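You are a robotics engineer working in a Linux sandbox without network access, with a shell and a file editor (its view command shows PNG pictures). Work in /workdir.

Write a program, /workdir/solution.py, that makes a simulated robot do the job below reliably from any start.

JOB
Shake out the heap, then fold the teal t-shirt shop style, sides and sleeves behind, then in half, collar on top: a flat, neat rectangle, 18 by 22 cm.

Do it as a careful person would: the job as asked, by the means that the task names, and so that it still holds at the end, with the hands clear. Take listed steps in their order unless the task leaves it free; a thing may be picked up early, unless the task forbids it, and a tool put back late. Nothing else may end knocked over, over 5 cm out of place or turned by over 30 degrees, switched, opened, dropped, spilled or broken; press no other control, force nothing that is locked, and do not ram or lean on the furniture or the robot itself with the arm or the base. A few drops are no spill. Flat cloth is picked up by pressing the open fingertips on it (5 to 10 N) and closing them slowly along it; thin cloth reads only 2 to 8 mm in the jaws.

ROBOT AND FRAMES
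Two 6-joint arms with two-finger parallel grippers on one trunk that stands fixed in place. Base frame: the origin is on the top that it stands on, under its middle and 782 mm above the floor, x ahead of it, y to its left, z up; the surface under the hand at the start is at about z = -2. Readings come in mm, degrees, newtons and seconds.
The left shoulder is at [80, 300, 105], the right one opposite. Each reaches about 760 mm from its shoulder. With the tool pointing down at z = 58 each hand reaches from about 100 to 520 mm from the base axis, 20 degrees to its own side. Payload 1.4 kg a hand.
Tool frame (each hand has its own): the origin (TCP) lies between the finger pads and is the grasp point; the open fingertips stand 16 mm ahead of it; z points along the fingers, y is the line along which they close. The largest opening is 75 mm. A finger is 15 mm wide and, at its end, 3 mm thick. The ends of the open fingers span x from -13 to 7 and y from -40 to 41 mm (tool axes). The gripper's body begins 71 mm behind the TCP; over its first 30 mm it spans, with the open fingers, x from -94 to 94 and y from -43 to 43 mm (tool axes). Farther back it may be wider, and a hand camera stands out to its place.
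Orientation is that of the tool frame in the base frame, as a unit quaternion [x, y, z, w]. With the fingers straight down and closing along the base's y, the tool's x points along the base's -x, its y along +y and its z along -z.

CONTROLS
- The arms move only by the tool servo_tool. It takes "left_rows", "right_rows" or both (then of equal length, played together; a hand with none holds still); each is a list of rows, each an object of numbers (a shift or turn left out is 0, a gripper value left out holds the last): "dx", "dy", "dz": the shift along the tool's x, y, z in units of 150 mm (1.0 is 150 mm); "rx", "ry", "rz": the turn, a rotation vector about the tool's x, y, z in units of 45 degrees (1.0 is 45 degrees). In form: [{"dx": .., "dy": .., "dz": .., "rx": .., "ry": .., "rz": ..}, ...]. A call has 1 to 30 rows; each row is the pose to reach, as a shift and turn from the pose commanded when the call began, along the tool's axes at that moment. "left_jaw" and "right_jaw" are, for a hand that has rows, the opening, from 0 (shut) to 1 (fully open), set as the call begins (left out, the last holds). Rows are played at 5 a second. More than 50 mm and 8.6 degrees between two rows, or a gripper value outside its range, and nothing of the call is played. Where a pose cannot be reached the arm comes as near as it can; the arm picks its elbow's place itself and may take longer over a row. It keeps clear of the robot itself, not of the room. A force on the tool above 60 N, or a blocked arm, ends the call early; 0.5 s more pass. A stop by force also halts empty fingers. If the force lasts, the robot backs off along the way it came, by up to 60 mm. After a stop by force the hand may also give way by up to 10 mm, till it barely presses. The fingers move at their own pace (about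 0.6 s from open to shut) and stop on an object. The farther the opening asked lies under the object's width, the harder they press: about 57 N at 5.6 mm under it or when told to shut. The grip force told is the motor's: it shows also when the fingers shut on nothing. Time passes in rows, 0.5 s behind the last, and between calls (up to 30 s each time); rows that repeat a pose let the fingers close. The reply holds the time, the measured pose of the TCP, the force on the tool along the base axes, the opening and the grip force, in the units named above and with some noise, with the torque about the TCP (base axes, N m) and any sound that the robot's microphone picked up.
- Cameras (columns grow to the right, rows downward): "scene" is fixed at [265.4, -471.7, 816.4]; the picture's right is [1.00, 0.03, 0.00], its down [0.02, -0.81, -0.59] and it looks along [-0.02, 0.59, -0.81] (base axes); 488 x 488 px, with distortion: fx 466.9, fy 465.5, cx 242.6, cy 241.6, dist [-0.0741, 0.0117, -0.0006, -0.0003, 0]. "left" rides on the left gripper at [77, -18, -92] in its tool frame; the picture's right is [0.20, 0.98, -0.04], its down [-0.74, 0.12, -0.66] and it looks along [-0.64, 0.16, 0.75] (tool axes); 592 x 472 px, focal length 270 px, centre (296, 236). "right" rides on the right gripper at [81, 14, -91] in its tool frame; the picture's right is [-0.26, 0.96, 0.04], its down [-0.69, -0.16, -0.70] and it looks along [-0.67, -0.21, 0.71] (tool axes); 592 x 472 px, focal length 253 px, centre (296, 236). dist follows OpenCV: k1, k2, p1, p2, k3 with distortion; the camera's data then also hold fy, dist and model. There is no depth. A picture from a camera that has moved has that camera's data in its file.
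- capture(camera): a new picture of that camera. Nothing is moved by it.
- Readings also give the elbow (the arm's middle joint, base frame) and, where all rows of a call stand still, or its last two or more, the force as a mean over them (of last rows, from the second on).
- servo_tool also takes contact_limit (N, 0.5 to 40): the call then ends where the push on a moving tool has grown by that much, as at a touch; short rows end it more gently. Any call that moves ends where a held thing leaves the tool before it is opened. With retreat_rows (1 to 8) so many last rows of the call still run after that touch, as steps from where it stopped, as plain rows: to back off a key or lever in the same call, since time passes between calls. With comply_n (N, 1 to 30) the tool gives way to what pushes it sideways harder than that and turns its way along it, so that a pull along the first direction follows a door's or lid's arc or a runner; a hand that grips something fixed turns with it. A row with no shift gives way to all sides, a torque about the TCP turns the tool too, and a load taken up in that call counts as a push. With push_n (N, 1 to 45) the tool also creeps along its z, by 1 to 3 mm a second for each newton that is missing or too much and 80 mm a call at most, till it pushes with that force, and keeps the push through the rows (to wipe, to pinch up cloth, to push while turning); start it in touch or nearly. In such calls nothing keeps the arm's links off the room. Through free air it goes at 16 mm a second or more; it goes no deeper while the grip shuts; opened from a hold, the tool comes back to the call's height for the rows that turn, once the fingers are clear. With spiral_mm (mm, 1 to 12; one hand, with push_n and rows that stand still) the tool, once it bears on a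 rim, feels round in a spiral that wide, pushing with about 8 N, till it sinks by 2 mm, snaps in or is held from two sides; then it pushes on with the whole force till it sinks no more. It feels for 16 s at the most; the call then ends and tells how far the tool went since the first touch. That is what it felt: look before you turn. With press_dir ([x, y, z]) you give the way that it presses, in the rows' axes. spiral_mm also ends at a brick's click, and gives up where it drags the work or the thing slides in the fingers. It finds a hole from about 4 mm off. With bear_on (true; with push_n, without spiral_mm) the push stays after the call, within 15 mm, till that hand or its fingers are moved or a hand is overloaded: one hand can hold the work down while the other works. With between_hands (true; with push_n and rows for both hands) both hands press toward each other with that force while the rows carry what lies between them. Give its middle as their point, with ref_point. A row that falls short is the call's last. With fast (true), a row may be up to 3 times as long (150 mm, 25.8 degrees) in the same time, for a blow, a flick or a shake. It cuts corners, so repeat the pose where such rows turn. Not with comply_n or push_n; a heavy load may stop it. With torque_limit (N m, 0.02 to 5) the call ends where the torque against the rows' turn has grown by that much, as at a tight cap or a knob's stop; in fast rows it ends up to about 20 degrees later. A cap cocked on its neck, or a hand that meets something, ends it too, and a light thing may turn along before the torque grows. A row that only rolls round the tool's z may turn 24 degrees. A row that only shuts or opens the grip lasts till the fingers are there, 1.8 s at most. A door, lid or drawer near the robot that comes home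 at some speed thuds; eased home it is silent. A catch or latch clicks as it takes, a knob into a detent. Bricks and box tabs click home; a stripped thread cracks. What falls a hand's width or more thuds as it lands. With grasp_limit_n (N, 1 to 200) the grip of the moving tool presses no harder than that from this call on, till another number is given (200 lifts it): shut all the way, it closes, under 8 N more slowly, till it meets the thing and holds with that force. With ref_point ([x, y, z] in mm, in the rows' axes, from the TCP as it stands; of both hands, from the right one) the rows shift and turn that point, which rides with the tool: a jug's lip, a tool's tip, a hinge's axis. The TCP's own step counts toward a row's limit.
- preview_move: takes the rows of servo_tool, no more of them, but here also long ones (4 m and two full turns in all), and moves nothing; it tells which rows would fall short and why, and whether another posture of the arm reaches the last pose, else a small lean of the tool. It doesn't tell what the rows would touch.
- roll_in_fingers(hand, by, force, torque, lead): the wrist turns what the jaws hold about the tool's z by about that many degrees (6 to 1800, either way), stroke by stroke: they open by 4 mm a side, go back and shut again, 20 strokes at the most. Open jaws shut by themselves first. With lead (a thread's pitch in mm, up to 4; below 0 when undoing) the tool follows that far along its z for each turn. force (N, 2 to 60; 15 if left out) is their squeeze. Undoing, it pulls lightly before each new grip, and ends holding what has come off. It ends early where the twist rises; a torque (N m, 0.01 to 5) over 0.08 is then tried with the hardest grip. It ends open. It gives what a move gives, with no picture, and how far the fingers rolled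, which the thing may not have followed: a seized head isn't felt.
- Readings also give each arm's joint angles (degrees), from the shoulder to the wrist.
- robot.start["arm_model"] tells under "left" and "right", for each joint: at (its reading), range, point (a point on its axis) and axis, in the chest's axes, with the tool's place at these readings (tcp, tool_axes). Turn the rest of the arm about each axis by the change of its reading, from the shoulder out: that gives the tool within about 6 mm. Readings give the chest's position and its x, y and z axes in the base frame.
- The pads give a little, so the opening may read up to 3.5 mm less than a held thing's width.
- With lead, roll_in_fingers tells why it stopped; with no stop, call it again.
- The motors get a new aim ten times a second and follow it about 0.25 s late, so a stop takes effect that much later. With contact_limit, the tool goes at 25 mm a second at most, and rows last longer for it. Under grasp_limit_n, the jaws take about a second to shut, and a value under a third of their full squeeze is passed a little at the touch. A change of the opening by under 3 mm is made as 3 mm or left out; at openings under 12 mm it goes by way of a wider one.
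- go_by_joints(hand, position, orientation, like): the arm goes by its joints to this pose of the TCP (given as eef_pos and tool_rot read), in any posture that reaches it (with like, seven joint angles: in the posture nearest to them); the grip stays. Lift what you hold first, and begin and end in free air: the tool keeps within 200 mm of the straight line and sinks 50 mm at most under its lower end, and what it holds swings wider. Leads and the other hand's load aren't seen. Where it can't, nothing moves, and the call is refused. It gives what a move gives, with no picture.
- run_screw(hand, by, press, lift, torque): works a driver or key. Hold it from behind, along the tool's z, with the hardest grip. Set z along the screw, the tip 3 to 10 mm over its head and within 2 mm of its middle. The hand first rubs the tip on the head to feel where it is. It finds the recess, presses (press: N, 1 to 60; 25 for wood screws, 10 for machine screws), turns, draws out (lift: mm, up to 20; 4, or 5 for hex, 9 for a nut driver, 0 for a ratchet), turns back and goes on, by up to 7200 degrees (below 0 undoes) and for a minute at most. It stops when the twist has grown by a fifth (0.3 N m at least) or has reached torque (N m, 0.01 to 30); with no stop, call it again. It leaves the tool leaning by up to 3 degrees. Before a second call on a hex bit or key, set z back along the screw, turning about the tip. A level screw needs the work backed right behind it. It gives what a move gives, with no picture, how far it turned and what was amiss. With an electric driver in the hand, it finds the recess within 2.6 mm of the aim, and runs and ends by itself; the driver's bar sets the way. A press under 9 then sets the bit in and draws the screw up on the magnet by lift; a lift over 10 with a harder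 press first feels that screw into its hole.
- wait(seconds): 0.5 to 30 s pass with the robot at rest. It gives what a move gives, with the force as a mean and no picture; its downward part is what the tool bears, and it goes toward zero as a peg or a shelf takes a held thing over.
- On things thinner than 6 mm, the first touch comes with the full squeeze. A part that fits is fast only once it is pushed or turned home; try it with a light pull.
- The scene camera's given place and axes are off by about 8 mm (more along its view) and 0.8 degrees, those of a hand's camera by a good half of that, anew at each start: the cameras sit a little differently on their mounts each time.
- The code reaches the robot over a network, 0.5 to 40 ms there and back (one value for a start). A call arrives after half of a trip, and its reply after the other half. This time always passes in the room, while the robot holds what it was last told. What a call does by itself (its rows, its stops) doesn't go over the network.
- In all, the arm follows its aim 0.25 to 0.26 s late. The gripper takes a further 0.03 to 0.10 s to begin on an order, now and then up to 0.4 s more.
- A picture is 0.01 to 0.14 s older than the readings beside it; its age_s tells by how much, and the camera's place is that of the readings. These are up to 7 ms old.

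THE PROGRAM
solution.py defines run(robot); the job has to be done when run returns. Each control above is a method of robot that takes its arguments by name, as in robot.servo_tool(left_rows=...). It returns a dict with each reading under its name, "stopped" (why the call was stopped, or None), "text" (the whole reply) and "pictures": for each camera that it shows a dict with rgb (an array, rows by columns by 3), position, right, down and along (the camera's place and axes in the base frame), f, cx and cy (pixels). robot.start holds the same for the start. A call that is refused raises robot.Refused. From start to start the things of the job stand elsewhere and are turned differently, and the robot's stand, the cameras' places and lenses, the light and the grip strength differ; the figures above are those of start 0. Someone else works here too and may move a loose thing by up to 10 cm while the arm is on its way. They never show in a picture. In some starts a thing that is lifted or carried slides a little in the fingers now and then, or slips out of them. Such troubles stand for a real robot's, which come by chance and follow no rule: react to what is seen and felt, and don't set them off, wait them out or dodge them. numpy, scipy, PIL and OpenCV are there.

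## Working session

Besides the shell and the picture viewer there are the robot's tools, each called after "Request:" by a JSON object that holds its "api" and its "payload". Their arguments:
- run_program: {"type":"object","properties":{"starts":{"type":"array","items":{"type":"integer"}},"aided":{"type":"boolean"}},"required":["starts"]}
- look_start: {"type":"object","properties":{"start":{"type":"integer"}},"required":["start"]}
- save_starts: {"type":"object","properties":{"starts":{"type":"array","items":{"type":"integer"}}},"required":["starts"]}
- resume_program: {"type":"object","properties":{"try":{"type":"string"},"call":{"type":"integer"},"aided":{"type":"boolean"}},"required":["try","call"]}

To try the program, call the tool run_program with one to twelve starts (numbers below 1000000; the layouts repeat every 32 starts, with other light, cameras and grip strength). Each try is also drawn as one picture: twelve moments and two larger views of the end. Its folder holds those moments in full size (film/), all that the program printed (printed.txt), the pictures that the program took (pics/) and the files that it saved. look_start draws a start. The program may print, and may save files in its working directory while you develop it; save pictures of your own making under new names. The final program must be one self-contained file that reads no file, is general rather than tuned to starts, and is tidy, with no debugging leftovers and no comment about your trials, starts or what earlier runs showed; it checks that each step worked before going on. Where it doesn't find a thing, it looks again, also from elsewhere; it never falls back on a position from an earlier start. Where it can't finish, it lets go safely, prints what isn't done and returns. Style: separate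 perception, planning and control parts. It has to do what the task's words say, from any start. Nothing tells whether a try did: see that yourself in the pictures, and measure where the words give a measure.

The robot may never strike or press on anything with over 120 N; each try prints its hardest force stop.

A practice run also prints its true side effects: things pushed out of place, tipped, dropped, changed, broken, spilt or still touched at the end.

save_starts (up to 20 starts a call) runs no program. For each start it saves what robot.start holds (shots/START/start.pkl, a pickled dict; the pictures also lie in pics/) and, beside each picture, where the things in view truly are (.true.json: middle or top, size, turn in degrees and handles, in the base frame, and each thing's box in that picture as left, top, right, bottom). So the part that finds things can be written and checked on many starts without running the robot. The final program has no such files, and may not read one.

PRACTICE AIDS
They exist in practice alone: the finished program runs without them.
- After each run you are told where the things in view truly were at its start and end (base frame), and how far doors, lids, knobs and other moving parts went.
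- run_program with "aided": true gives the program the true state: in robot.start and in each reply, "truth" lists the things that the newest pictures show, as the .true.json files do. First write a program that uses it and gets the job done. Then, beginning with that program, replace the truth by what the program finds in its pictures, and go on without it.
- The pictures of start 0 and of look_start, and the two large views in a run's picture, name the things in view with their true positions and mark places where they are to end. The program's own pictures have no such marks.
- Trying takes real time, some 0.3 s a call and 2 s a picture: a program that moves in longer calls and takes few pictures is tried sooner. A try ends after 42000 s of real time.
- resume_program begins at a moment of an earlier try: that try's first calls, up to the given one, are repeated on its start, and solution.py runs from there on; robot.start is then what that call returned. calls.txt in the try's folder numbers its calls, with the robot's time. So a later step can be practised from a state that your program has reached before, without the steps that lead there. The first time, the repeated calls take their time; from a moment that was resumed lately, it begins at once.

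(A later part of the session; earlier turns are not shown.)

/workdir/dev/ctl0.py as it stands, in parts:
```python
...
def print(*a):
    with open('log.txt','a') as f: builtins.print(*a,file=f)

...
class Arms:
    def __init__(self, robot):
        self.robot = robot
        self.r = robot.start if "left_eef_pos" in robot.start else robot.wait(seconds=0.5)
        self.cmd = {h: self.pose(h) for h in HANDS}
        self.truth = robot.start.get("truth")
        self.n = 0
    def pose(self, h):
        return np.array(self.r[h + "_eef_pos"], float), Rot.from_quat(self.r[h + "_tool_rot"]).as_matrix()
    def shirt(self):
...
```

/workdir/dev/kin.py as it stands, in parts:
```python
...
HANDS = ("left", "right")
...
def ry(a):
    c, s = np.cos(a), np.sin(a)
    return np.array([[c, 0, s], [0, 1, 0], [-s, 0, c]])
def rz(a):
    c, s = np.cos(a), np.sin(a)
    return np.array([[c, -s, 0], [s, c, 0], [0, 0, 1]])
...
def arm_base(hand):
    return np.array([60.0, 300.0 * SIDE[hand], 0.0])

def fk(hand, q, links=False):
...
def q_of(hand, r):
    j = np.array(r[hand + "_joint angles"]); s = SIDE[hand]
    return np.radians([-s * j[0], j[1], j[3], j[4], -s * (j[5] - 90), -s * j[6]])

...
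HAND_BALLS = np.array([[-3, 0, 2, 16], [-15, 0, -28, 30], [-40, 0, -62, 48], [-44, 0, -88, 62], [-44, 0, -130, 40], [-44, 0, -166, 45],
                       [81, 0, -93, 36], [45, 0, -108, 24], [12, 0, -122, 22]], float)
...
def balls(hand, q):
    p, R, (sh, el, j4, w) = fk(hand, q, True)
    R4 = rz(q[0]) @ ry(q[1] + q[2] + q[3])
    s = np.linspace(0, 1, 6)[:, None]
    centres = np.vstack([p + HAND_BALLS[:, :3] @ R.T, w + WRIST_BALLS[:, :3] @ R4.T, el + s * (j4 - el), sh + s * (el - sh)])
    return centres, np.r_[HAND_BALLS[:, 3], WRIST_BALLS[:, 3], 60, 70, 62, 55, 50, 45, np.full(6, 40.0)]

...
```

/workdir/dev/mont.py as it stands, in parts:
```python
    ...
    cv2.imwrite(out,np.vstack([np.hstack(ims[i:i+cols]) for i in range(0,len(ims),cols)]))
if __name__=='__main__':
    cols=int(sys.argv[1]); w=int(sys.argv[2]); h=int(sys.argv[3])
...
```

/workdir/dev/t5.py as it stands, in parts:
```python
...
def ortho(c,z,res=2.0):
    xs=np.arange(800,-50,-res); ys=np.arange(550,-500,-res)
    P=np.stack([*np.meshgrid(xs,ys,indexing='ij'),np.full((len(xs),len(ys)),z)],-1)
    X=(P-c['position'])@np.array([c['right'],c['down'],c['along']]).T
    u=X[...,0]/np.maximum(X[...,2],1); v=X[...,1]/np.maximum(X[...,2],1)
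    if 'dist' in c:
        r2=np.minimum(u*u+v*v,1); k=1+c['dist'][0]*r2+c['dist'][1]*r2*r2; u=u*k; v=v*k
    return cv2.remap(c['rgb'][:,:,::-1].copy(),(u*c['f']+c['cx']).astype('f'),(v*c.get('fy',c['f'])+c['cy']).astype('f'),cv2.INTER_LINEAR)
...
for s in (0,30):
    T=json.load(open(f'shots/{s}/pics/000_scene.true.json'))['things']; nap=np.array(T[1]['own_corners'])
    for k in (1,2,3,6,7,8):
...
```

View /workdir/view/m.jpg

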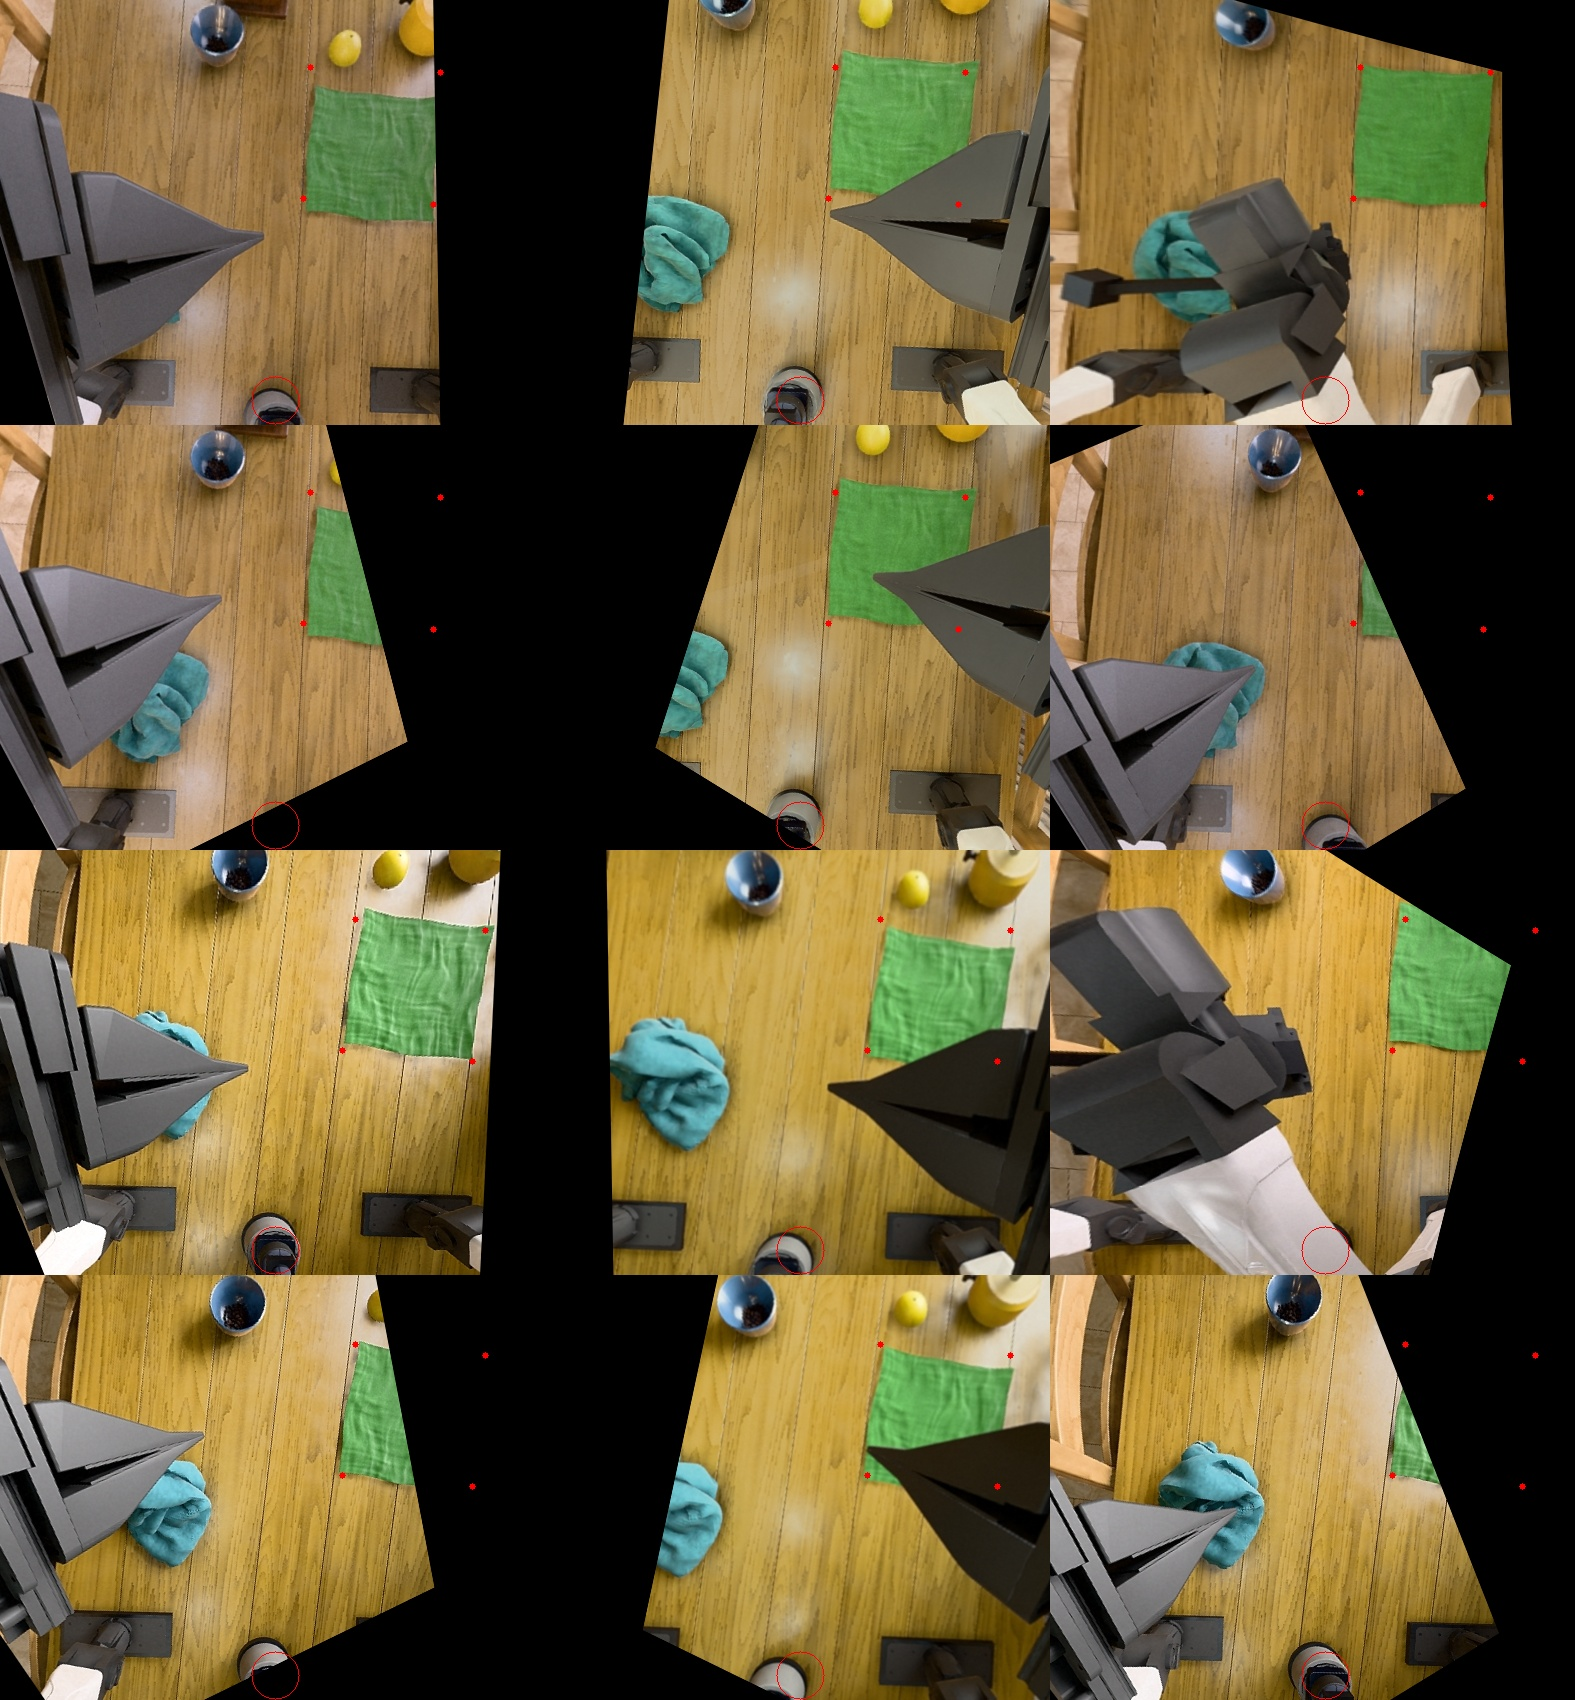

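```bash
cd /workdir && cat > dev/calib0.py <<'E'
import pickle,sys,cv2,glob,json,time; sys.path.insert(0,'dev')
from kin import *
np.set_printoptions(precision=1,suppress=True,linewidth=200)
RES=2.0; X_TOP,Y_TOP=760.0,540.0; NX,NY=400,520
GX,GY=np.meshgrid(X_TOP-RES*np.arange(NX),Y_TOP-RES*np.arange(NY),indexing='ij')
def to_xy(px): px=np.asarray(px,float); return np.stack([X_TOP-RES*px[...,1],Y_TOP-RES*px[...,0]],-1)
def to_px(xy): xy=np.asarray(xy,float); return np.stack([(Y_TOP-xy[...,1])/RES,(X_TOP-xy[...,0])/RES],-1)
class View:
    def __init__(s,name,pic,read):
        s.name=name; s.rgb=np.ascontiguousarray(pic['rgb']); s.f=np.array([pic['f'],pic.get('fy',pic['f'])]); s.c=np.array([pic['cx'],pic['cy']])
        s.dist=np.array(pic.get('dist',np.zeros(5)))
        s.p0=np.array(pic['position'],float); s.R0=Rot.from_matrix(np.array([pic['right'],pic['down'],pic['along']]).T).as_matrix()
        s.q={h:q_of(h,read) for h in HANDS}; s.p,s.R=s.p0,s.R0
        s.free=np.ones(s.rgb.shape[:2],np.uint8)
        if name in HANDS:
            s.tp=np.array(read[name+'_eef_pos']); s.tR=Rot.from_quat(read[name+'_tool_rot']).as_matrix(); w=read[name+'_width']/2
            for sg in (-1,1):
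                pts=np.array([(8,w-1,18),(8,w+4,18),(-14,w-1,18),(-14,w+4,18),(0,w+7,-2),(-14,w+26,-46),(-70,w+26,-46),(-14,w+26,-70),(-70,w+26,-70),(-14,w-1,-70),(-70,w-1,-46),(-70,w-1,-70)])*[1,sg,1]
                s.block(s.tp+pts@s.tR.T)
            s.block(s.tp+np.array([(x,y,z) for x in (-5,-85) for y in (-52,52) for z in (-60,-125)])@s.tR.T)
        for h in HANDS:
            P,r=balls(h,s.q[h])
            if h==name: P,r=P[len(HAND_BALLS)+2:],r[len(HAND_BALLS)+2:]
            P=np.vstack([P,arm_base(h)+[0,0,30],arm_base(h)+[0,0,70]]); r=np.r_[r,45,45]
            for a,b in zip(P,r): s.block(a+b*BALL)
        s.block(np.array([0,0,30])+62*BALL); s.block(np.vstack([np.array([0,0,z])+30*BALL for z in (60,300)]))
    def block(s,P):
        uv,d=s.project(P)
        if (d>5).sum()>2: cv2.fillConvexPoly(s.free,cv2.convexHull(np.clip(uv[d>5],-9000,9000).astype(np.int32)),0)
    def project(s,P):
        X=(P-s.p)@s.R; n=X[...,:2]/np.maximum(X[...,2:],1)
        r2=np.minimum((n*n).sum(-1,keepdims=True),1.0)
        return n*(1+s.dist[0]*r2+s.dist[1]*r2*r2)*s.f+s.c,X[...,2]
    def rays(s,uv):
        d=n=(np.asarray(uv,float)-s.c)/s.f
        for _ in range(4):
            r2=(n*n).sum(-1,keepdims=True); n=d/(1+s.dist[0]*r2+s.dist[1]*r2*r2)
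        return np.concatenate([n,np.ones_like(n[...,:1])],-1)
    def flat(s,img,z):
        uv,d=s.project(np.stack([GX,GY,np.full(GX.shape,z)],-1)); uv[d<1]=-9
        return cv2.remap(img,uv.astype('f'),None,cv2.INTER_LINEAR)
def texture(v,z):
    f=v.flat(np.dstack([v.rgb,v.free*255]),z).astype('f')
    ok=(f[...,3]>250)&(f[...,2]<0.95*np.maximum(f[...,0],0.8*f[...,1]))&(np.abs(GY)<440)&(GX<680)
    ok=cv2.erode(ok.astype(np.uint8),np.ones((5,5))).astype('f')
    g=np.log(f[...,:3].mean(-1)+10)
    blur=lambda a,s: cv2.GaussianBlur(a*ok,(0,0),s)/(cv2.GaussianBlur(ok,(0,0),s)+1e-4)
    h=blur(g,0.7)-blur(g,3)
    return (h/np.sqrt(blur(h*h,3)+1e-4)*ok).astype('f'),ok
def match(ta,tb,reach):
    (a,oa),(b,ob)=ta,tb; H=18; out=[]
    bp=cv2.copyMakeBorder(b,*[reach]*4,cv2.BORDER_CONSTANT,value=0)
    for i in range(H,NX-H,22):
        for j in range(H,NY-H,22):
            w=np.s_[i-H:i+H+1,j-H:j+H+1]
            if oa[w].mean()<0.8 or ob[w].mean()<0.6: continue
            sc=cv2.matchTemplate(bp[i-H:i+H+1+2*reach,j-H:j+H+1+2*reach],a[w],cv2.TM_CCORR)/(a[w]**2).sum()
            _,top,_,(u,v)=cv2.minMaxLoc(sc)
            if top<0.35 or not(0<u<2*reach and 0<v<2*reach): continue
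            du=0.5*(sc[v,u-1]-sc[v,u+1])/(sc[v,u-1]-2*top+sc[v,u+1]-1e-9); dv=0.5*(sc[v-1,u]-sc[v+1,u])/(sc[v-1,u]-2*top+sc[v+1,u]-1e-9)
            out.append((j,i,j+u+du-reach,i+v+dv-reach))
    if len(out)<10: return None
    out=np.array(out,'f'); Hm,inl=cv2.findHomography(out[:,:2],out[:,2:],cv2.RANSAC,1.2)
    if Hm is None or inl.sum()<max(10,0.3*len(out)): return None
    return out[inl.ravel()>0]
PRIOR_HAND=np.r_[np.radians([0.5,0.7,0.7,2,2,2]),np.radians([1,1,1]),4,4,4]
def posed(v,x):
    if v.name=='scene':
        return v.p0+x[3:6],Rot.from_rotvec(x[:3]).as_matrix()@v.R0
    (pa,Ra),(pb,Rb)=fk(v.name,v.q[v.name]),fk(v.name,v.q[v.name]+x[:6]+x[12:18])
    D=Rb@Ra.T
    return pb+D@(v.p0-pa)+Rb@x[9:12], D@v.R0@Rot.from_rotvec(x[6:9]).as_matrix()
def hit(p,R,rays,z):
    d=rays@R.T; return p[:2]+d[:,:2]*((z-p[2])/d[:,2:])
def adjust(views,links,z0,sz,per=0.3):
    n=len(views); sig=np.r_[sz,PRIOR_HAND,PRIOR_HAND,np.radians([.5,.5,.5]),6,6,6,np.tile(np.radians([.3,.3,.3,1,1,1])*per,n)]
    def idx(i):
        v=views[i]
        if v.name=='scene': return np.arange(25,31)
        return np.r_[1+12*HANDS.index(v.name)+np.arange(12),31+6*i+np.arange(6)]
    x=np.zeros(len(sig))
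    for it in range(6):
        Hs=np.eye(len(sig)); g=-x.copy(); P=[]
        for i,v in enumerate(views):
            k=idx(i); P.append([posed(v,(x[k]+e)*sig[k]) for e in np.vstack([np.zeros(len(k)),1e-3*np.eye(len(k))])])
        z=z0+x[0]*sig[0]; E=[]
        for i,j,ra,rb in links:
            J=np.zeros((len(ra),2,len(sig))); e=0
            for m,r,s in((i,ra,1),(j,rb,-1)):
                h=np.array([hit(p,R,r,z) for p,R in P[m]]); e=e+s*h[0]
                J[:,:,idx(m)]+=s*(h[1:]-h[0]).transpose(1,2,0)/1e-3
                J[:,:,0]+=s*(hit(*P[m][0],r,z+sig[0])-h[0])
            w=1/(1+(e*e).sum(1)/(4 if it>2 else 400))/4; E.append(e)
            Jw=(J*w[:,None,None]).reshape(-1,len(sig)); Hs+=Jw.T@J.reshape(-1,len(sig)); g-=Jw.T@e.ravel()
        x+=np.linalg.solve(Hs,g)
    for i,v in enumerate(views): v.x=(x*sig)[idx(i)]; v.p,v.R=posed(v,v.x)
    print('rms',np.sqrt((np.vstack(E)**2).mean()),'chi',(x*x).sum(),len(links))
    return x*sig
if __name__=='__main__':
  for s in map(int,sys.argv[1:]):
    t=time.time()
    T=json.load(open(f'shots/{s}/pics/000_scene.true.json'))['things']; nap=np.array(T[1]['own_corners'])
    ds=[pickle.load(open(f,'rb')) for f in sorted(glob.glob(f'runs/008_start{s}/cap*.pkl'))]
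    views=[View(d['cam'],d['pic'],d['read']) for d in ds]; z=-5
    for reach in (36,6):
        tex=[texture(v,z) for v in views]; links=[]
        for i in range(len(views)):
            for j in range(min(i,7)):
                m=match(tex[i],tex[j],reach)
                if m is not None:
                    links.append((i,j,*[views[k].rays(views[k].project(np.c_[to_xy(p),np.full(len(p),z)])[0]) for k,p in((i,m[:,:2]),(j,m[:,2:]))]))
        x=adjust(views,links,-5,5,1.0); z=-5+x[0]
    print(s,'z',z,nap[0,2],'time',time.time()-t)
    for k in (1,13): print(np.degrees(x[k:k+9]),x[k+9:k+12])
    print('scene',np.degrees(x[25:28]),x[28:31])
    for h in HANDS:
      for i,v in enumerate(views):
        if v.name==h: print(v.name,sum(i in l[:2] for l in links),np.degrees(v.q[h]),np.degrees(v.x[:6]+v.x[12:]),fk(h,v.q[h]+v.x[:6]+v.x[12:])[0]-fk(h,v.q[h])[0])
    ims=[]
    for v in views[:3]:
        im=v.flat(np.ascontiguousarray((v.rgb*(0.5+0.5*v.free[...,None])).astype(np.uint8)[:,:,::-1]),z)
        for p in to_px(nap): cv2.circle(im,tuple(np.round(p).astype(int)),2,(0,0,255),-1)
        ims.append(im)
    cv2.imwrite('view/m.jpg',np.hstack(ims))
E
python3 dev/calib0.py 30 0
```

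```text
Traceback (most recent call last):
  File "/workdir/dev/calib0.py", line 104, in <module>
    views=[View(d['cam'],d['pic'],d['read']) for d in ds]; z=-5
           ~~~~^^^^^^^^^^^^^^^^^^^^^^^^^^^^^
  File "/workdir/dev/calib0.py", line 25, in __init__
    for a,b in zip(P,r): s.block(a+b*BALL)
                                     ^^^^
NameError: name 'BALL' is not defined
```

View /workdir/view/m.jpg

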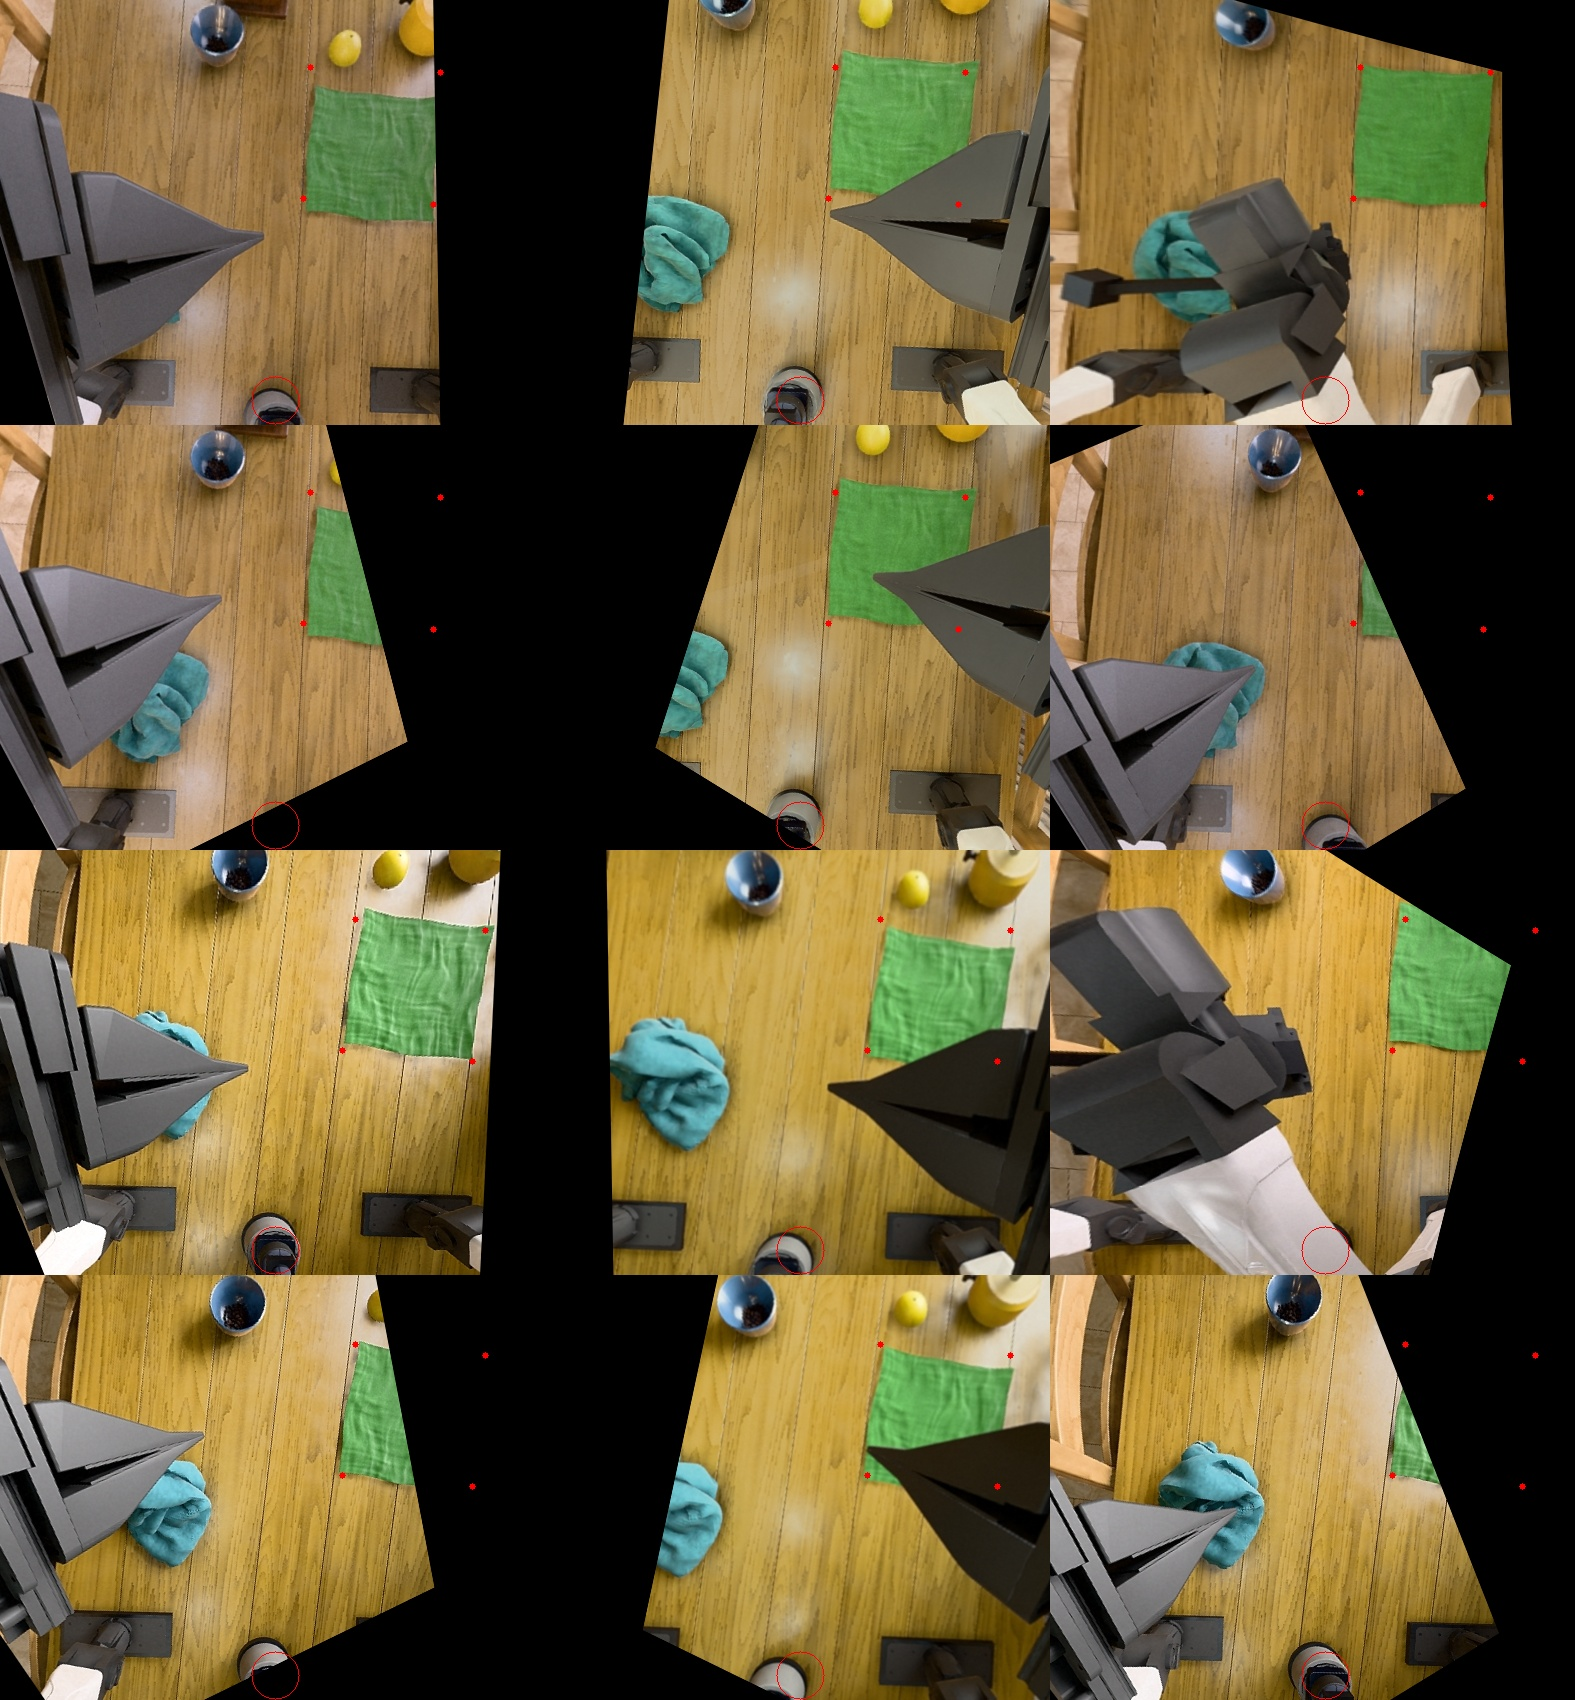

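```bash
cd /workdir && sed -i 's/^RES=2.0;/BALL=np.array([unit(np.array(c)-1) for c in np.ndindex(3,3,3)])\nRES=2.0;/' dev/calib0.py && rm view/m.jpg && python3 dev/calib0.py 30 0
```

```text
rms 0.707909469660249 chi 64.88008884827241 110
rms 0.45841868580178224 chi 51.51828838892732 119
30 z -5.027025656447794 -9.0 time 5.913137912750244
[-0.4  0.1 -0.7  0.7  0.9 -2.  -0.4  0.5 -0.9] [0.6 3.6 0.9]
[ 0.   0.1  0.2  1.1  0.6 -3.   0.3  0.6 -1. ] [-4.3  2.2  6.6]
scene [-0.5  1.3 -1. ] [  0.1  16.1 -19.7]
left 20 [ -17.9  -14.1   78.1   84.7   31.9 -112. ] [-0.6  0.2 -0.7  0.7  0.6 -2.1] [-2.6 -3.   3.3]
left 20 [ -17.8  -13.9   78.    84.9   15.4 -111.9] [-0.5  0.1 -0.7  0.8  0.8 -2. ] [-3.1 -3.1  3.3]
left 20 [  -9.8    8.9   59.9   84.3   24.8 -111.9] [-0.3  0.  -0.7  0.9  0.9 -1.8] [-2.8 -3.   3.6]
left 7 [   0.4  -24.7   94.6   85.2   29.8 -111.8] [-0.4  0.1 -0.8  0.7  0.9 -1.9] [-1.3 -2.8  4.5]
left 7 [  5.1  -0.5  80.4  85.3  34.9 -90.1] [-0.3  0.1 -0.7  0.7  0.8 -2. ] [-0.7 -3.5  4.8]
left 7 [ -15.4   14.4   80.5   79.8   20.2 -100.2] [-0.2  0.1 -0.7  0.8  0.8 -1.9] [-0.7 -3.   4.1]
left 7 [-19.8 -19.9 104.8  84.8   0.3  -0.1] [-0.4  0.2 -0.9  0.4  1.  -2.4] [-1.  -5.9  3.4]
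left 7 [-24.9   9.6  90.6  80.1   0.1  59.6] [-0.4  0.  -0.7  0.4  1.2 -2.4] [-3.1 -5.5  2.1]
left 7 [-20.1  25.1  64.8  60.5  -0.1   0.3] [-0.5  0.1 -0.8  0.8  1.  -1.9] [-3.5 -7.4  2.6]
left 7 [ -17.9  -13.6   77.7   84.9   31.7 -111.4] [-0.6  0.2 -0.8  0.8  0.6 -2. ] [-2.7 -2.8  3.2]
right 20 [ 18.1 -14.1  78.1  84.7 -31.5 112. ] [ 0.1  0.   0.3  1.1  1.  -3. ] [-3.5 -2.  -6.3]
right 20 [ 17.7 -13.9  77.9  85.  -15.8 111.9] [ 0.1  0.2  0.1  1.2  0.8 -3.1] [-4.5 -2.  -6.3]
right 20 [ 10.    9.8  58.2  84.7 -24.7 111.9] [-0.   0.1  0.1  1.3  0.8 -3.1] [-5.  -2.3 -5.6]
right 7 [  0.3 -25.2  95.5  85.  -29.6 112. ] [-0.1 -0.1  0.3  1.1  0.5 -3.2] [-5.3 -0.9 -4.9]
right 7 [ -4.9  -0.2  80.3  84.7 -34.7  90.4] [-0.  -0.1  0.1  1.2  0.6 -2.8] [-5.9 -0.8 -2.9]
right 7 [ 15.1  14.7  80.2  80.  -20.3 100.2] [-0.   0.1  0.1  1.4  0.7 -3.2] [-6.6 -3.6 -3. ]
right 7 [ 19.8 -19.9 104.9  84.9  -0.5   0.2] [ 0.   0.2  0.2  0.8  0.3 -3. ] [-2.4 -4.1 -1.3]
right 7 [ 25.    9.5  90.8  79.6   0.  -59.7] [-0.2  0.   0.2  1.1  0.2 -3. ] [-2.1 -3.7 -0.5]
right 7 [20.1 24.9 64.9 60.4 -0.1 -0.1] [ 0.1  0.2  0.1  1.1  0.4 -3.2] [-3.3 -4.3 -3.8]
right 7 [ 17.6 -13.9  78.3  84.8 -31.9 111.2] [ 0.2  0.1  0.3  1.1  0.9 -3.1] [-3.8 -1.7 -6.3]
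rms 0.6742786966096002 chi 90.85430076675402 114
rms 0.5122460945325678 chi 81.5228241089391 118
0 z 0.5078877623214169 -2.0 time 5.299695730209351
[-1.9 -0.1 -0.  -3.1 -1.4 -1.5  0.4 -0.2 -0.1] [-11.8  -1.2   2.9]
[-1.8  0.3 -0.1  2.  -1.4 -1.7  0.4 -0.   0. ] [-4.  -3.8  3.3]
scene [-0.2  0.1 -1.5] [-8.5  6.  -3.3]
left 20 [ -18.1  -14.    77.9   85.1   31.9 -111.9] [-1.9  0.  -0.3 -2.9 -1.6 -1.6] [ 4.6 -7.1  5.2]
left 20 [ -17.8  -13.9   77.8   84.8   15.4 -112. ] [-1.9 -0.1 -0.1 -3.  -1.4 -1.5] [ 5.8 -8.   7.1]
left 20 [  -9.9    9.5   58.6   85.3   24.9 -112.2] [-1.9 -0.2  0.1 -3.  -1.5 -1.5] [  5.5 -10.1   4.5]
left 7 [  -0.2  -24.8   94.9   84.4   29.7 -112. ] [-1.7 -0.2 -0.1 -3.  -1.4 -1.3] [ 7.  -3.6  4.6]
left 7 [  4.9  -0.1  80.2  85.1  34.5 -90.4] [-1.8 -0.2  0.1 -3.  -1.4 -1.3] [ 6.8 -6.6  0.8]
left 7 [-15.   15.   79.8  80.3  20.2 -99.8] [-1.9 -0.5  0.4 -3.1 -1.7 -1.6] [  5.6 -10.    0.2]
left 7 [-20.  -19.8 105.   84.7   0.2  -0.3] [-2.  -0.  -0.1 -3.7 -1.5 -1.9] [13.9 -8.9  1.2]
left 7 [-25.    9.8  90.5  80.   -0.1  59.5] [-1.9 -0.2  0.  -3.5 -1.1 -1.7] [ 10.  -12.8   0.6]
left 6 [-20.1  25.1  64.6  60.7   0.1   0.2] [-2.3 -0.  -0.1 -3.4 -1.8 -1.7] [  7.4 -19.2   5.9]
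left 7 [ -18.   -13.8   77.8   84.8   31.7 -111.6] [-2.  -0.1 -0.2 -3.  -1.6 -1.6] [ 4.2 -7.5  5. ]
right 20 [ 17.9 -14.   77.8  85.1 -31.9 111.8] [-1.8  0.3  0.2  1.9 -1.3 -1.8] [-1.2 -5.7 -3.7]
right 19 [ 18.  -14.2  78.3  84.9 -15.5 112. ] [-1.8  0.3 -0.   2.2 -1.3 -1.7] [-3.5 -6.1 -5. ]
right 20 [ 10.1   9.7  58.3  84.4 -24.8 111.9] [-1.9  0.4 -0.3  2.4 -1.3 -1.8] [-2.7 -9.9 -3.7]
right 7 [ -0.1 -25.1  95.   85.2 -29.6 111.7] [-1.5  0.2  0.1  1.9 -1.3 -1.6] [-3.9 -2.3 -1.8]
right 7 [ -5.1  -0.5  80.7  84.7 -35.   90.2] [-1.7  0.2 -0.   2.  -1.4 -1.6] [-4.1 -5.8  0.6]
right 7 [ 15.1  14.7  80.3  79.9 -20.2  99.9] [-2.   0.6 -0.6  2.4 -1.4 -1.9] [-2.2 -9.5  0.8]
right 7 [ 19.9 -19.7 104.7  84.9  -0.4   0.1] [-1.5  0.3 -0.2  1.7 -1.4 -1.2] [-5.4 -3.2  0. ]
right 7 [ 25.2   9.7  90.3  80.1   0.  -59.5] [-2.2  0.4 -0.2  1.6 -2.  -1.7] [-2.9 -7.6 -1.5]
right 7 [20.  24.5 65.6 59.9  0.2 -0.1] [-2.1  0.4 -0.1  2.1 -1.4 -1.9] [ -2.9 -15.5  -4.9]
right 7 [ 18.  -14.1  78.3  84.5 -31.7 111.8] [-1.8  0.3  0.1  2.  -1.3 -1.9] [-1.4 -5.7 -3.6]
```

```bash
cd /workdir && cat > dev/calib1.py <<'E'
from calib0 import *
import calib0, os
def load(s):
    fn=f'/tmp/cal{s}.pkl'
    if os.path.exists(fn): return pickle.load(open(fn,'rb'))
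    T=json.load(open(f'shots/{s}/pics/000_scene.true.json'))['things']; nap=np.array(T[1]['own_corners'])
    ds=[pickle.load(open(f,'rb')) for f in sorted(glob.glob(f'runs/008_start{s}/cap*.pkl'))]
    views=[View(d['cam'],d['pic'],d['read']) for d in ds]; z=-5
    for reach in (36,6):
        tex=[texture(v,z) for v in views]; links=[]
        for i in range(len(views)):
            for j in range(min(i,7)):
                m=match(tex[i],tex[j],reach)
                if m is not None:
                    links.append((i,j,*[views[k].rays(views[k].project(np.c_[to_xy(p),np.full(len(p),z)])[0]) for k,p in((i,m[:,:2]),(j,m[:,2:]))]))
        x=adjust(views,links,-5,5,1.0); z=-5+x[0]
    pickle.dump((views,links,nap),open(fn,'wb')); return views,links,nap
def torques(h,q):
    p,R,(sh,el,j4,w)=fk(h,q,True)
    ms=[(1.3,(sh+el)/2),(1.0,(el+j4)/2),(0.45,(j4+w)/2),(0.4,w),(0.7,w+R[:,2]*80)]
    ax=rz(q[0])[:,1]; a5=(rz(q[0])@ry(q[1]+q[2]+q[3]))[:,0]
    t=lambda o,a,k: sum(np.cross(c-o,[0,0,-m*9.81e-3])@a for m,c in ms[k:])
    return np.array([0,t(sh,ax,0),t(el,ax,1),t(j4,ax,2),t(w,a5,3),0])
def fit(views,links,nap,cfg,verbose=False):
    D=np.radians
    PH=np.r_[D(cfg['off']),D([.3]*3),[cfg['cam']]*3,D(cfg['sag']),[cfg['scale']]*6,D([cfg['rot']]*3),[cfg['tr']]*3]+1e-9; m=len(PH)
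    n=len(views); sig=np.r_[4,PH,PH,D([.5,.5,.5]),6,6,8,np.tile(D([.3,.3,.3,1,1,1])*cfg['per'],n)]
    for v in views:
        if v.name in HANDS: v.tq=torques(v.name,v.q[v.name]); v.fk0=fk(v.name,v.q[v.name])
    def posed(v,x):
        if v.name=='scene': return v.p0+x[3:6],Rot.from_rotvec(x[:3]).as_matrix()@v.R0
        q=v.q[v.name]
        (pa,Ra),(pb,Rb)=v.fk0,fk(v.name,q+x[:6]+x[12:18]*v.tq+x[18:24]*(q-D([0,25,72,83,0,0]))+x[m:])
        Rb=Rb@Rot.from_rotvec(x[24:27]).as_matrix(); pb=pb+x[27:30]; v.err=pb-pa
        M=Rb@Ra.T
        return pb+M@(v.p0-pa)+Rb@x[9:12], M@v.R0@Rot.from_rotvec(x[6:9]).as_matrix()
    def idx(i):
        v=views[i]
        if v.name=='scene': return 1+2*m+np.arange(6)
        return np.r_[1+m*HANDS.index(v.name)+np.arange(m),7+2*m+6*i+np.arange(6)]
    x=np.zeros(len(sig))
    for it in range(5):
        Hs=np.eye(len(sig)); g=-x.copy(); P=[]
        for i,v in enumerate(views):
            k=idx(i); P.append([posed(v,(x[k]+e)*sig[k]) for e in np.vstack([np.zeros(len(k)),1e-3*np.eye(len(k))])])
        z=-4+x[0]*sig[0]; E=[]
        for i,j,ra,rb in links:
            J=np.zeros((len(ra),2,len(sig))); e=0
            for mm,r,s in((i,ra,1),(j,rb,-1)):
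                h=np.array([hit(p,R,r,z) for p,R in P[mm]]); e=e+s*h[0]
                J[:,:,idx(mm)]+=s*(h[1:]-h[0]).transpose(1,2,0)/1e-3
                J[:,:,0]+=s*(hit(*P[mm][0],r,z+sig[0])-h[0])
            w=1/(1+(e*e).sum(1)/(4 if it>2 else 400))/4; E.append(e)
            Jw=(J*w[:,None,None]).reshape(-1,len(sig)); Hs+=Jw.T@J.reshape(-1,len(sig)); g-=Jw.T@e.ravel()
        x+=np.linalg.solve(Hs,g)
    for i,v in enumerate(views): v.x=(x*sig)[idx(i)]; v.p,v.R=posed(v,v.x)
    # napkin
    num=0;den=1e-6
    for v in views[:7]:
        f=v.flat(np.dstack([v.rgb,v.free*255]),z).astype('f'); ok=f[...,3]>250
        num=num+ok*((f[...,1]>1.1*f[...,0])&(f[...,1]>1.15*f[...,2])); den=den+ok
    c=max(cv2.findContours(((num/den>.5)&(GY<80)).astype(np.uint8),0,1)[0],key=cv2.contourArea); c=to_xy(c[:,0]); cen=nap.mean(0)[:2]
    er=[c[np.argmax(c@(p[:2]-cen))]-p[:2] for p in nap[1:]]
    print('  chi %.0f ev %.0f zerr %.1f'%((x*x).sum(),(x*x).sum()+(np.vstack(E)**2).sum()/4+np.linalg.slogdet(Hs)[1],z-nap[:,2].mean()+0.5),*er)
    if verbose:
        X=x*sig
        for k in (1,1+m): print('      off',np.degrees(X[k:k+6]),'cam',X[k+9:k+12],'sag',np.degrees(X[k+13:k+17]),'sc',100*X[k+18:k+24],'rot',np.degrees(X[k+24:k+27]),X[k+27:k+30])
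data=[load(s) for s in (0,4,5,19,30)]
base=dict(off=[.5,.7,.7,2,2,2],cam=3,sag=[0]*6,scale=0,rot=0,tr=0,per=.5)
for ch in [{},dict(sag=[0,.2,.2,1,1,0]),dict(scale=.02),dict(rot=2.5,off=[.3,.3,.3,.5,.5,.5]),dict(tr=8),dict(tr=8,sag=[0,.2,.2,1,1,0],scale=.01,rot=2)]:
    print(ch)
    for d in data: fit(*d,{**base,**ch},len(ch)>3)
E
python3 dev/calib1.py | grep -v ^rms
```

```text
{}
  chi 102 ev 1900 zerr 2.6 [  0. -21.] [  6. -10.] [-4. -8.]
  chi 63 ev 2364 zerr 1.4 [ -7. -11.] [ 9. -9.] [7. 0.]
  chi 224 ev 1906 zerr 3.8 [ 1. 22.] [ 9. 13.] [19. 19.]
  chi 103 ev 1700 zerr 2.2 [-42.  16.] [9. 8.] [15. 14.]
  chi 68 ev 1822 zerr 3.3 [ -3. -12.] [-1. -7.] [-3. -4.]
{'sag': [0, 0.2, 0.2, 1, 1, 0]}
  chi 101 ev 1912 zerr 2.2 [  2. -21.] [  6. -10.] [-4. -8.]
  chi 64 ev 2375 zerr 1.9 [ -7. -11.] [ 9. -9.] [5. 0.]
  chi 207 ev 1897 zerr 5.3 [ 1. 20.] [ 7. 11.] [19. 19.]
  chi 101 ev 1709 zerr 2.6 [-42.  14.] [9. 8.] [15. 14.]
  chi 66 ev 1831 zerr 3.7 [ -3. -12.] [-1. -7.] [-3. -4.]
{'scale': 0.02}
  chi 94 ev 1919 zerr 2.4 [  2. -21.] [  4. -10.] [-4. -8.]
  chi 60 ev 2381 zerr 1.9 [ -7. -11.] [ 9. -7.] [7. 0.]
  chi 181 ev 1876 zerr 6.2 [-1. 20.] [ 7. 11.] [17. 19.]
  chi 90 ev 1708 zerr 2.6 [-42.  14.] [9. 8.] [15. 12.]
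  chi 65 ev 1841 zerr 3.6 [ -5. -10.] [-1. -7.] [-3. -4.]
{'rot': 2.5, 'off': [0.3, 0.3, 0.3, 0.5, 0.5, 0.5]}
  chi 198 ev 2013 zerr 2.7 [  0. -17.] [  4. -10.] [-4. -6.]
  chi 78 ev 2380 zerr 1.3 [-7. -9.] [ 9. -7.] [7. 0.]
  chi 371 ev 2066 zerr 5.4 [ 1. 22.] [ 9. 13.] [19. 19.]
  chi 151 ev 1757 zerr 1.6 [-42.  14.] [9. 8.] [15. 14.]
  chi 69 ev 1826 zerr 2.6 [ -3. -10.] [-1. -7.] [-1. -6.]
{'tr': 8}
  chi 54 ev 1840 zerr 1.2 [ 0. -7.] [ 4. -6.] [2. 0.]
  chi 61 ev 2366 zerr 0.9 [-7. -3.] [ 3. -1.] [3. 6.]
  chi 54 ev 1744 zerr 0.7 [-3. -6.] [ 5. -5.] [5. 1.]
  chi 59 ev 1657 zerr 1.5 [-42.   2.] [9. 0.] [9. 4.]
  chi 61 ev 1823 zerr 7.7 [ -5. -14.] [ -1. -13.] [ -1. -10.]
{'tr': 8, 'sag': [0, 0.2, 0.2, 1, 1, 0], 'scale': 0.01, 'rot': 2}
  chi 56 ev 1863 zerr 2.7 [-2. -7.] [ 4. -6.] [ 2. -2.]
      off [-0.3  0.1  0.1 -3.7 -1.4 -1. ] cam [-11.8  -1.2   2.8] sag [-0.   0.1 -0.   0.3] sc [-0.4 -0.3 -0.7  0.2 -0.3 -0. ] rot [ 0.2  0.6 -0.6] [-12.8  -9.6  -1. ]
      off [-0.6  0.   0.   2.4 -1.7 -1.7] cam [-3.9 -3.7  2.1] sag [-0.  -0.   0.3  0.1] sc [-0.7 -0.2 -0.9 -0.1 -0.1 -0.1] rot [-0.   0.4 -0.4] [ 8.5 -3.2 -6. ]
  chi 64 ev 2378 zerr 3.0 [-11.  -1.] [-1.  1.] [-3. 12.]
      off [-0.4 -0.1 -0.1 -1.5 -0.8 -0.2] cam [-3.9 -0.1  3.5] sag [-0.1  0.  -0.1  0.2] sc [-0.4 -0.3 -1.6 -0.1 -0.3 -0.2] rot [ 0.  -0.2 -0.2] [-9.2  3.2 -2.5]
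      off [-0.4  0.  -0.2  0.1 -0.   0.6] cam [  4.5   0.7 -10.9] sag [-0.1  0.  -0.  -0.4] sc [ 0.  -0.2 -0.8 -0.5  0.4 -0.1] rot [-0.3 -0.2  0.3] [-5.3  9.5 -4.8]
  chi 46 ev 1759 zerr 2.5 [-3. -6.] [ 5. -7.] [7. 1.]
      off [ 0.1  0.3  0.   3.3  0.  -0.7] cam [ 2.7 -0.3 -0. ] sag [-0.1  0.   0.2 -0. ] sc [-0.5 -0.4 -1.3 -0.3 -0.  -0.2] rot [ 0.1  0.7 -0.6] [15.4 -4.6 -2.7]
      off [-0.7 -0.1 -0.1 -3.6 -3.4 -0.4] cam [-1.7 -0.2  0.8] sag [-0.   0.1  0.  -0.1] sc [-0.6  0.1 -0.7 -0.1  0.1 -0.2] rot [-0.3 -0.3 -0.4] [-12.5  -6.3  -2. ]
  chi 55 ev 1673 zerr 3.2 [-42.   0.] [ 9. -2.] [9. 4.]
      off [ 0.1  0.2 -0.6  2.6 -0.5 -1. ] cam [-4.9 -0.8 -1.4] sag [-0.  -0.1  0.1  0.1] sc [-0.8 -0.9 -1.3  0.2 -0.1 -0.1] rot [ 0.1 -0.1 -0.7] [10.2 -3.7 -6.2]
      off [ 0.1 -0.2 -0.1 -2.5 -0.  -0.7] cam [-1.8  1.1 -4. ] sag [-0.  0. -0.  0.] sc [ 0.3  0.1 -0.3 -0.3 -0.1 -0.2] rot [ 0.2  0.5 -1.1] [-5.9  2.  -0.4]
  chi 53 ev 1837 zerr 9.2 [ -7. -16.] [ -3. -13.] [-3. -8.]
      off [ 0.2  0.2 -0.3  0.9  1.  -0.8] cam [-1.3  3.6  1.3] sag [-0.  -0.1  0.2  0.1] sc [-0.1 -0.4 -1.  -0.2 -0.2 -0.2] rot [ 0.2 -0.5 -2. ] [ -4.  -12.4   2.5]
      off [ 0.1  0.   0.2  1.2  0.4 -1.7] cam [-4.6  2.   6. ] sag [-0.   0.  -0.   0.4] sc [ 0.  -0.2 -0.6 -0.  -0.4 -0.1] rot [ 0.2  0.4 -2.5] [ 0.6 -6.9  1.3]
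```

```bash
cd /workdir && python3 - <<'E'
s=open('dev/calib1.py').read()
s=s.replace("pb=pb+x[27:30];","pb=pb+x[27:30]-cfg['comp']*(fk(v.name,QH+x[:6])[0]-fk(v.name,QH)[0]);").replace("def torques","QH=np.radians([0,25,72,83,0,0])\ndef torques")
s=s[:s.index("base=dict")]+"""base=dict(off=[.3,.3,.3,2.5,2,2],cam=3.5,sag=[0]*6,scale=0,rot=0,tr=2,per=.5,comp=1)
for ch in [{},dict(tr=0.5),dict(tr=4),dict(sag=[0,.1,.1,.3,.3,0],per=.3),dict(tr=3,off=[.2,.2,.2,2.5,2,2],rot=0,per=.3)]:
    print(ch)
    for d in data: fit(*d,{**base,**ch},len(ch)>3)
"""
open('dev/calib1.py','w').write(s)
E
python3 dev/calib1.py | grep -v ^rms | sed 's/sag.*rot//'
```

```text
{}
  chi 45 ev 1818 zerr 3.2 [ 0. -1.] [ 2. -2.] [4. 2.]
  chi 57 ev 2350 zerr 1.7 [-7. -5.] [ 5. -3.] [5. 4.]
  chi 50 ev 1728 zerr 0.9 [-1. -6.] [ 5. -5.] [7. 1.]
  chi 58 ev 1646 zerr 1.5 [-42.   0.] [ 5. -2.] [5. 4.]
  chi 69 ev 1820 zerr 3.9 [-1. -2.] [ 3. -3.] [3. 0.]
{'tr': 0.5}
  chi 45 ev 1816 zerr 3.1 [ 0. -1.] [ 2. -2.] [4. 2.]
  chi 56 ev 2348 zerr 1.6 [-7. -3.] [ 5. -3.] [5. 4.]
  chi 52 ev 1728 zerr 1.1 [-1. -6.] [ 5. -3.] [5. 3.]
  chi 58 ev 1646 zerr 1.1 [-42.   0.] [ 7. -2.] [5. 2.]
  chi 71 ev 1823 zerr 2.5 [ 1. -2.] [ 3. -1.] [3. 2.]
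{'tr': 4}
  chi 45 ev 1821 zerr 2.5 [ 0. -3.] [ 4. -2.] [4. 0.]
  chi 57 ev 2353 zerr 1.3 [-7. -3.] [ 3. -3.] [1. 6.]
  chi 49 ev 1731 zerr 0.7 [-1. -6.] [ 5. -5.] [5. 3.]
  chi 57 ev 1649 zerr 1.4 [-42.   0.] [ 5. -2.] [7. 2.]
  chi 66 ev 1820 zerr 5.4 [-1. -6.] [ 1. -5.] [1. 0.]
{'sag': [0, 0.1, 0.1, 0.3, 0.3, 0], 'per': 0.3}
  chi 47 ev 1775 zerr 2.4 [ 0. -1.] [ 2. -2.] [4. 2.]
  chi 73 ev 2301 zerr 2.6 [-7. -5.] [ 3. -5.] [3. 4.]
  chi 66 ev 1685 zerr 0.8 [-1. -6.] [ 3. -5.] [7. 1.]
  chi 82 ev 1638 zerr 2.2 [-42.   0.] [ 7. -2.] [5. 4.]
  chi 80 ev 1770 zerr 4.7 [-1. -2.] [ 3. -3.] [3. 0.]
{'tr': 3, 'off': [0.2, 0.2, 0.2, 2.5, 2, 2], 'rot': 0, 'per': 0.3}
  chi 50 ev 1767 zerr 2.5 [ 0. -1.] [ 2. -2.] [4. 2.]
      off [ 0.1  0.1  0.1 -3.6 -1.3 -1.6] cam [-12.4  -0.5   4.2]  [ 0.  0. -0.] [-1.2 -1.4 -0.9]
      off [-0.3  0.  -0.1  2.3 -1.8 -2.1] cam [-3.8 -3.8  2.2]  [ 0.  0. -0.] [ 0.1 -0.5 -0.9]
  chi 73 ev 2297 zerr 1.2 [-7. -3.] [ 5. -3.] [5. 4.]
      off [-0.1 -0.1 -0.1 -1.9 -0.7 -0.2] cam [-2.7  0.1  4.1]  [-0. -0. -0.] [-0.5  0.7  0.5]
      off [-0.1 -0.2  0.  -0.3 -0.1  0.8] cam [  6.4   0.  -11.5]  [-0. -0.  0.] [-0.7  1.4 -1.4]
  chi 78 ev 1693 zerr 0.2 [-1. -6.] [ 5. -5.] [7. 1.]
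      off [ 0.2  0.   0.1  3.3  0.1 -1.2] cam [ 2.4  0.2 -0.2]  [-0.  0. -0.] [-2.2 -0.3  1.5]
      off [-0.5 -0.1 -0.1 -3.8 -3.4 -0.8] cam [-0.  -0.5  1.9]  [-0. -0. -0.] [ 1.1 -1.3 -1.6]
  chi 83 ev 1636 zerr 1.4 [-42.   0.] [ 5. -2.] [5. 4.]
      off [ 0.   0.1 -0.3  2.  -0.4 -1.6] cam [-4.   0.3 -1.7]  [ 0. -0. -0.] [ 0.3 -0.2 -1.2]
      off [ 0.  -0.3 -0.  -2.8 -0.  -1.9] cam [-1.7  2.3 -5.3]  [ 0.  0. -0.] [0.4 1.2 0.7]
  chi 79 ev 1767 zerr 4.2 [-1. -4.] [ 3. -3.] [ 3. -2.]
      off [ 0.1  0.1 -0.2  0.3  1.  -2.6] cam [0.3 5.7 0.8]  [ 0. -0. -0.] [ 0.3 -3.6  2.7]
      off [ 0.1  0.1  0.1  1.4  0.4 -4.2] cam [-4.9  4.4  7.3]  [ 0.  0. -0.] [-1.6 -1.1  0.5]
```

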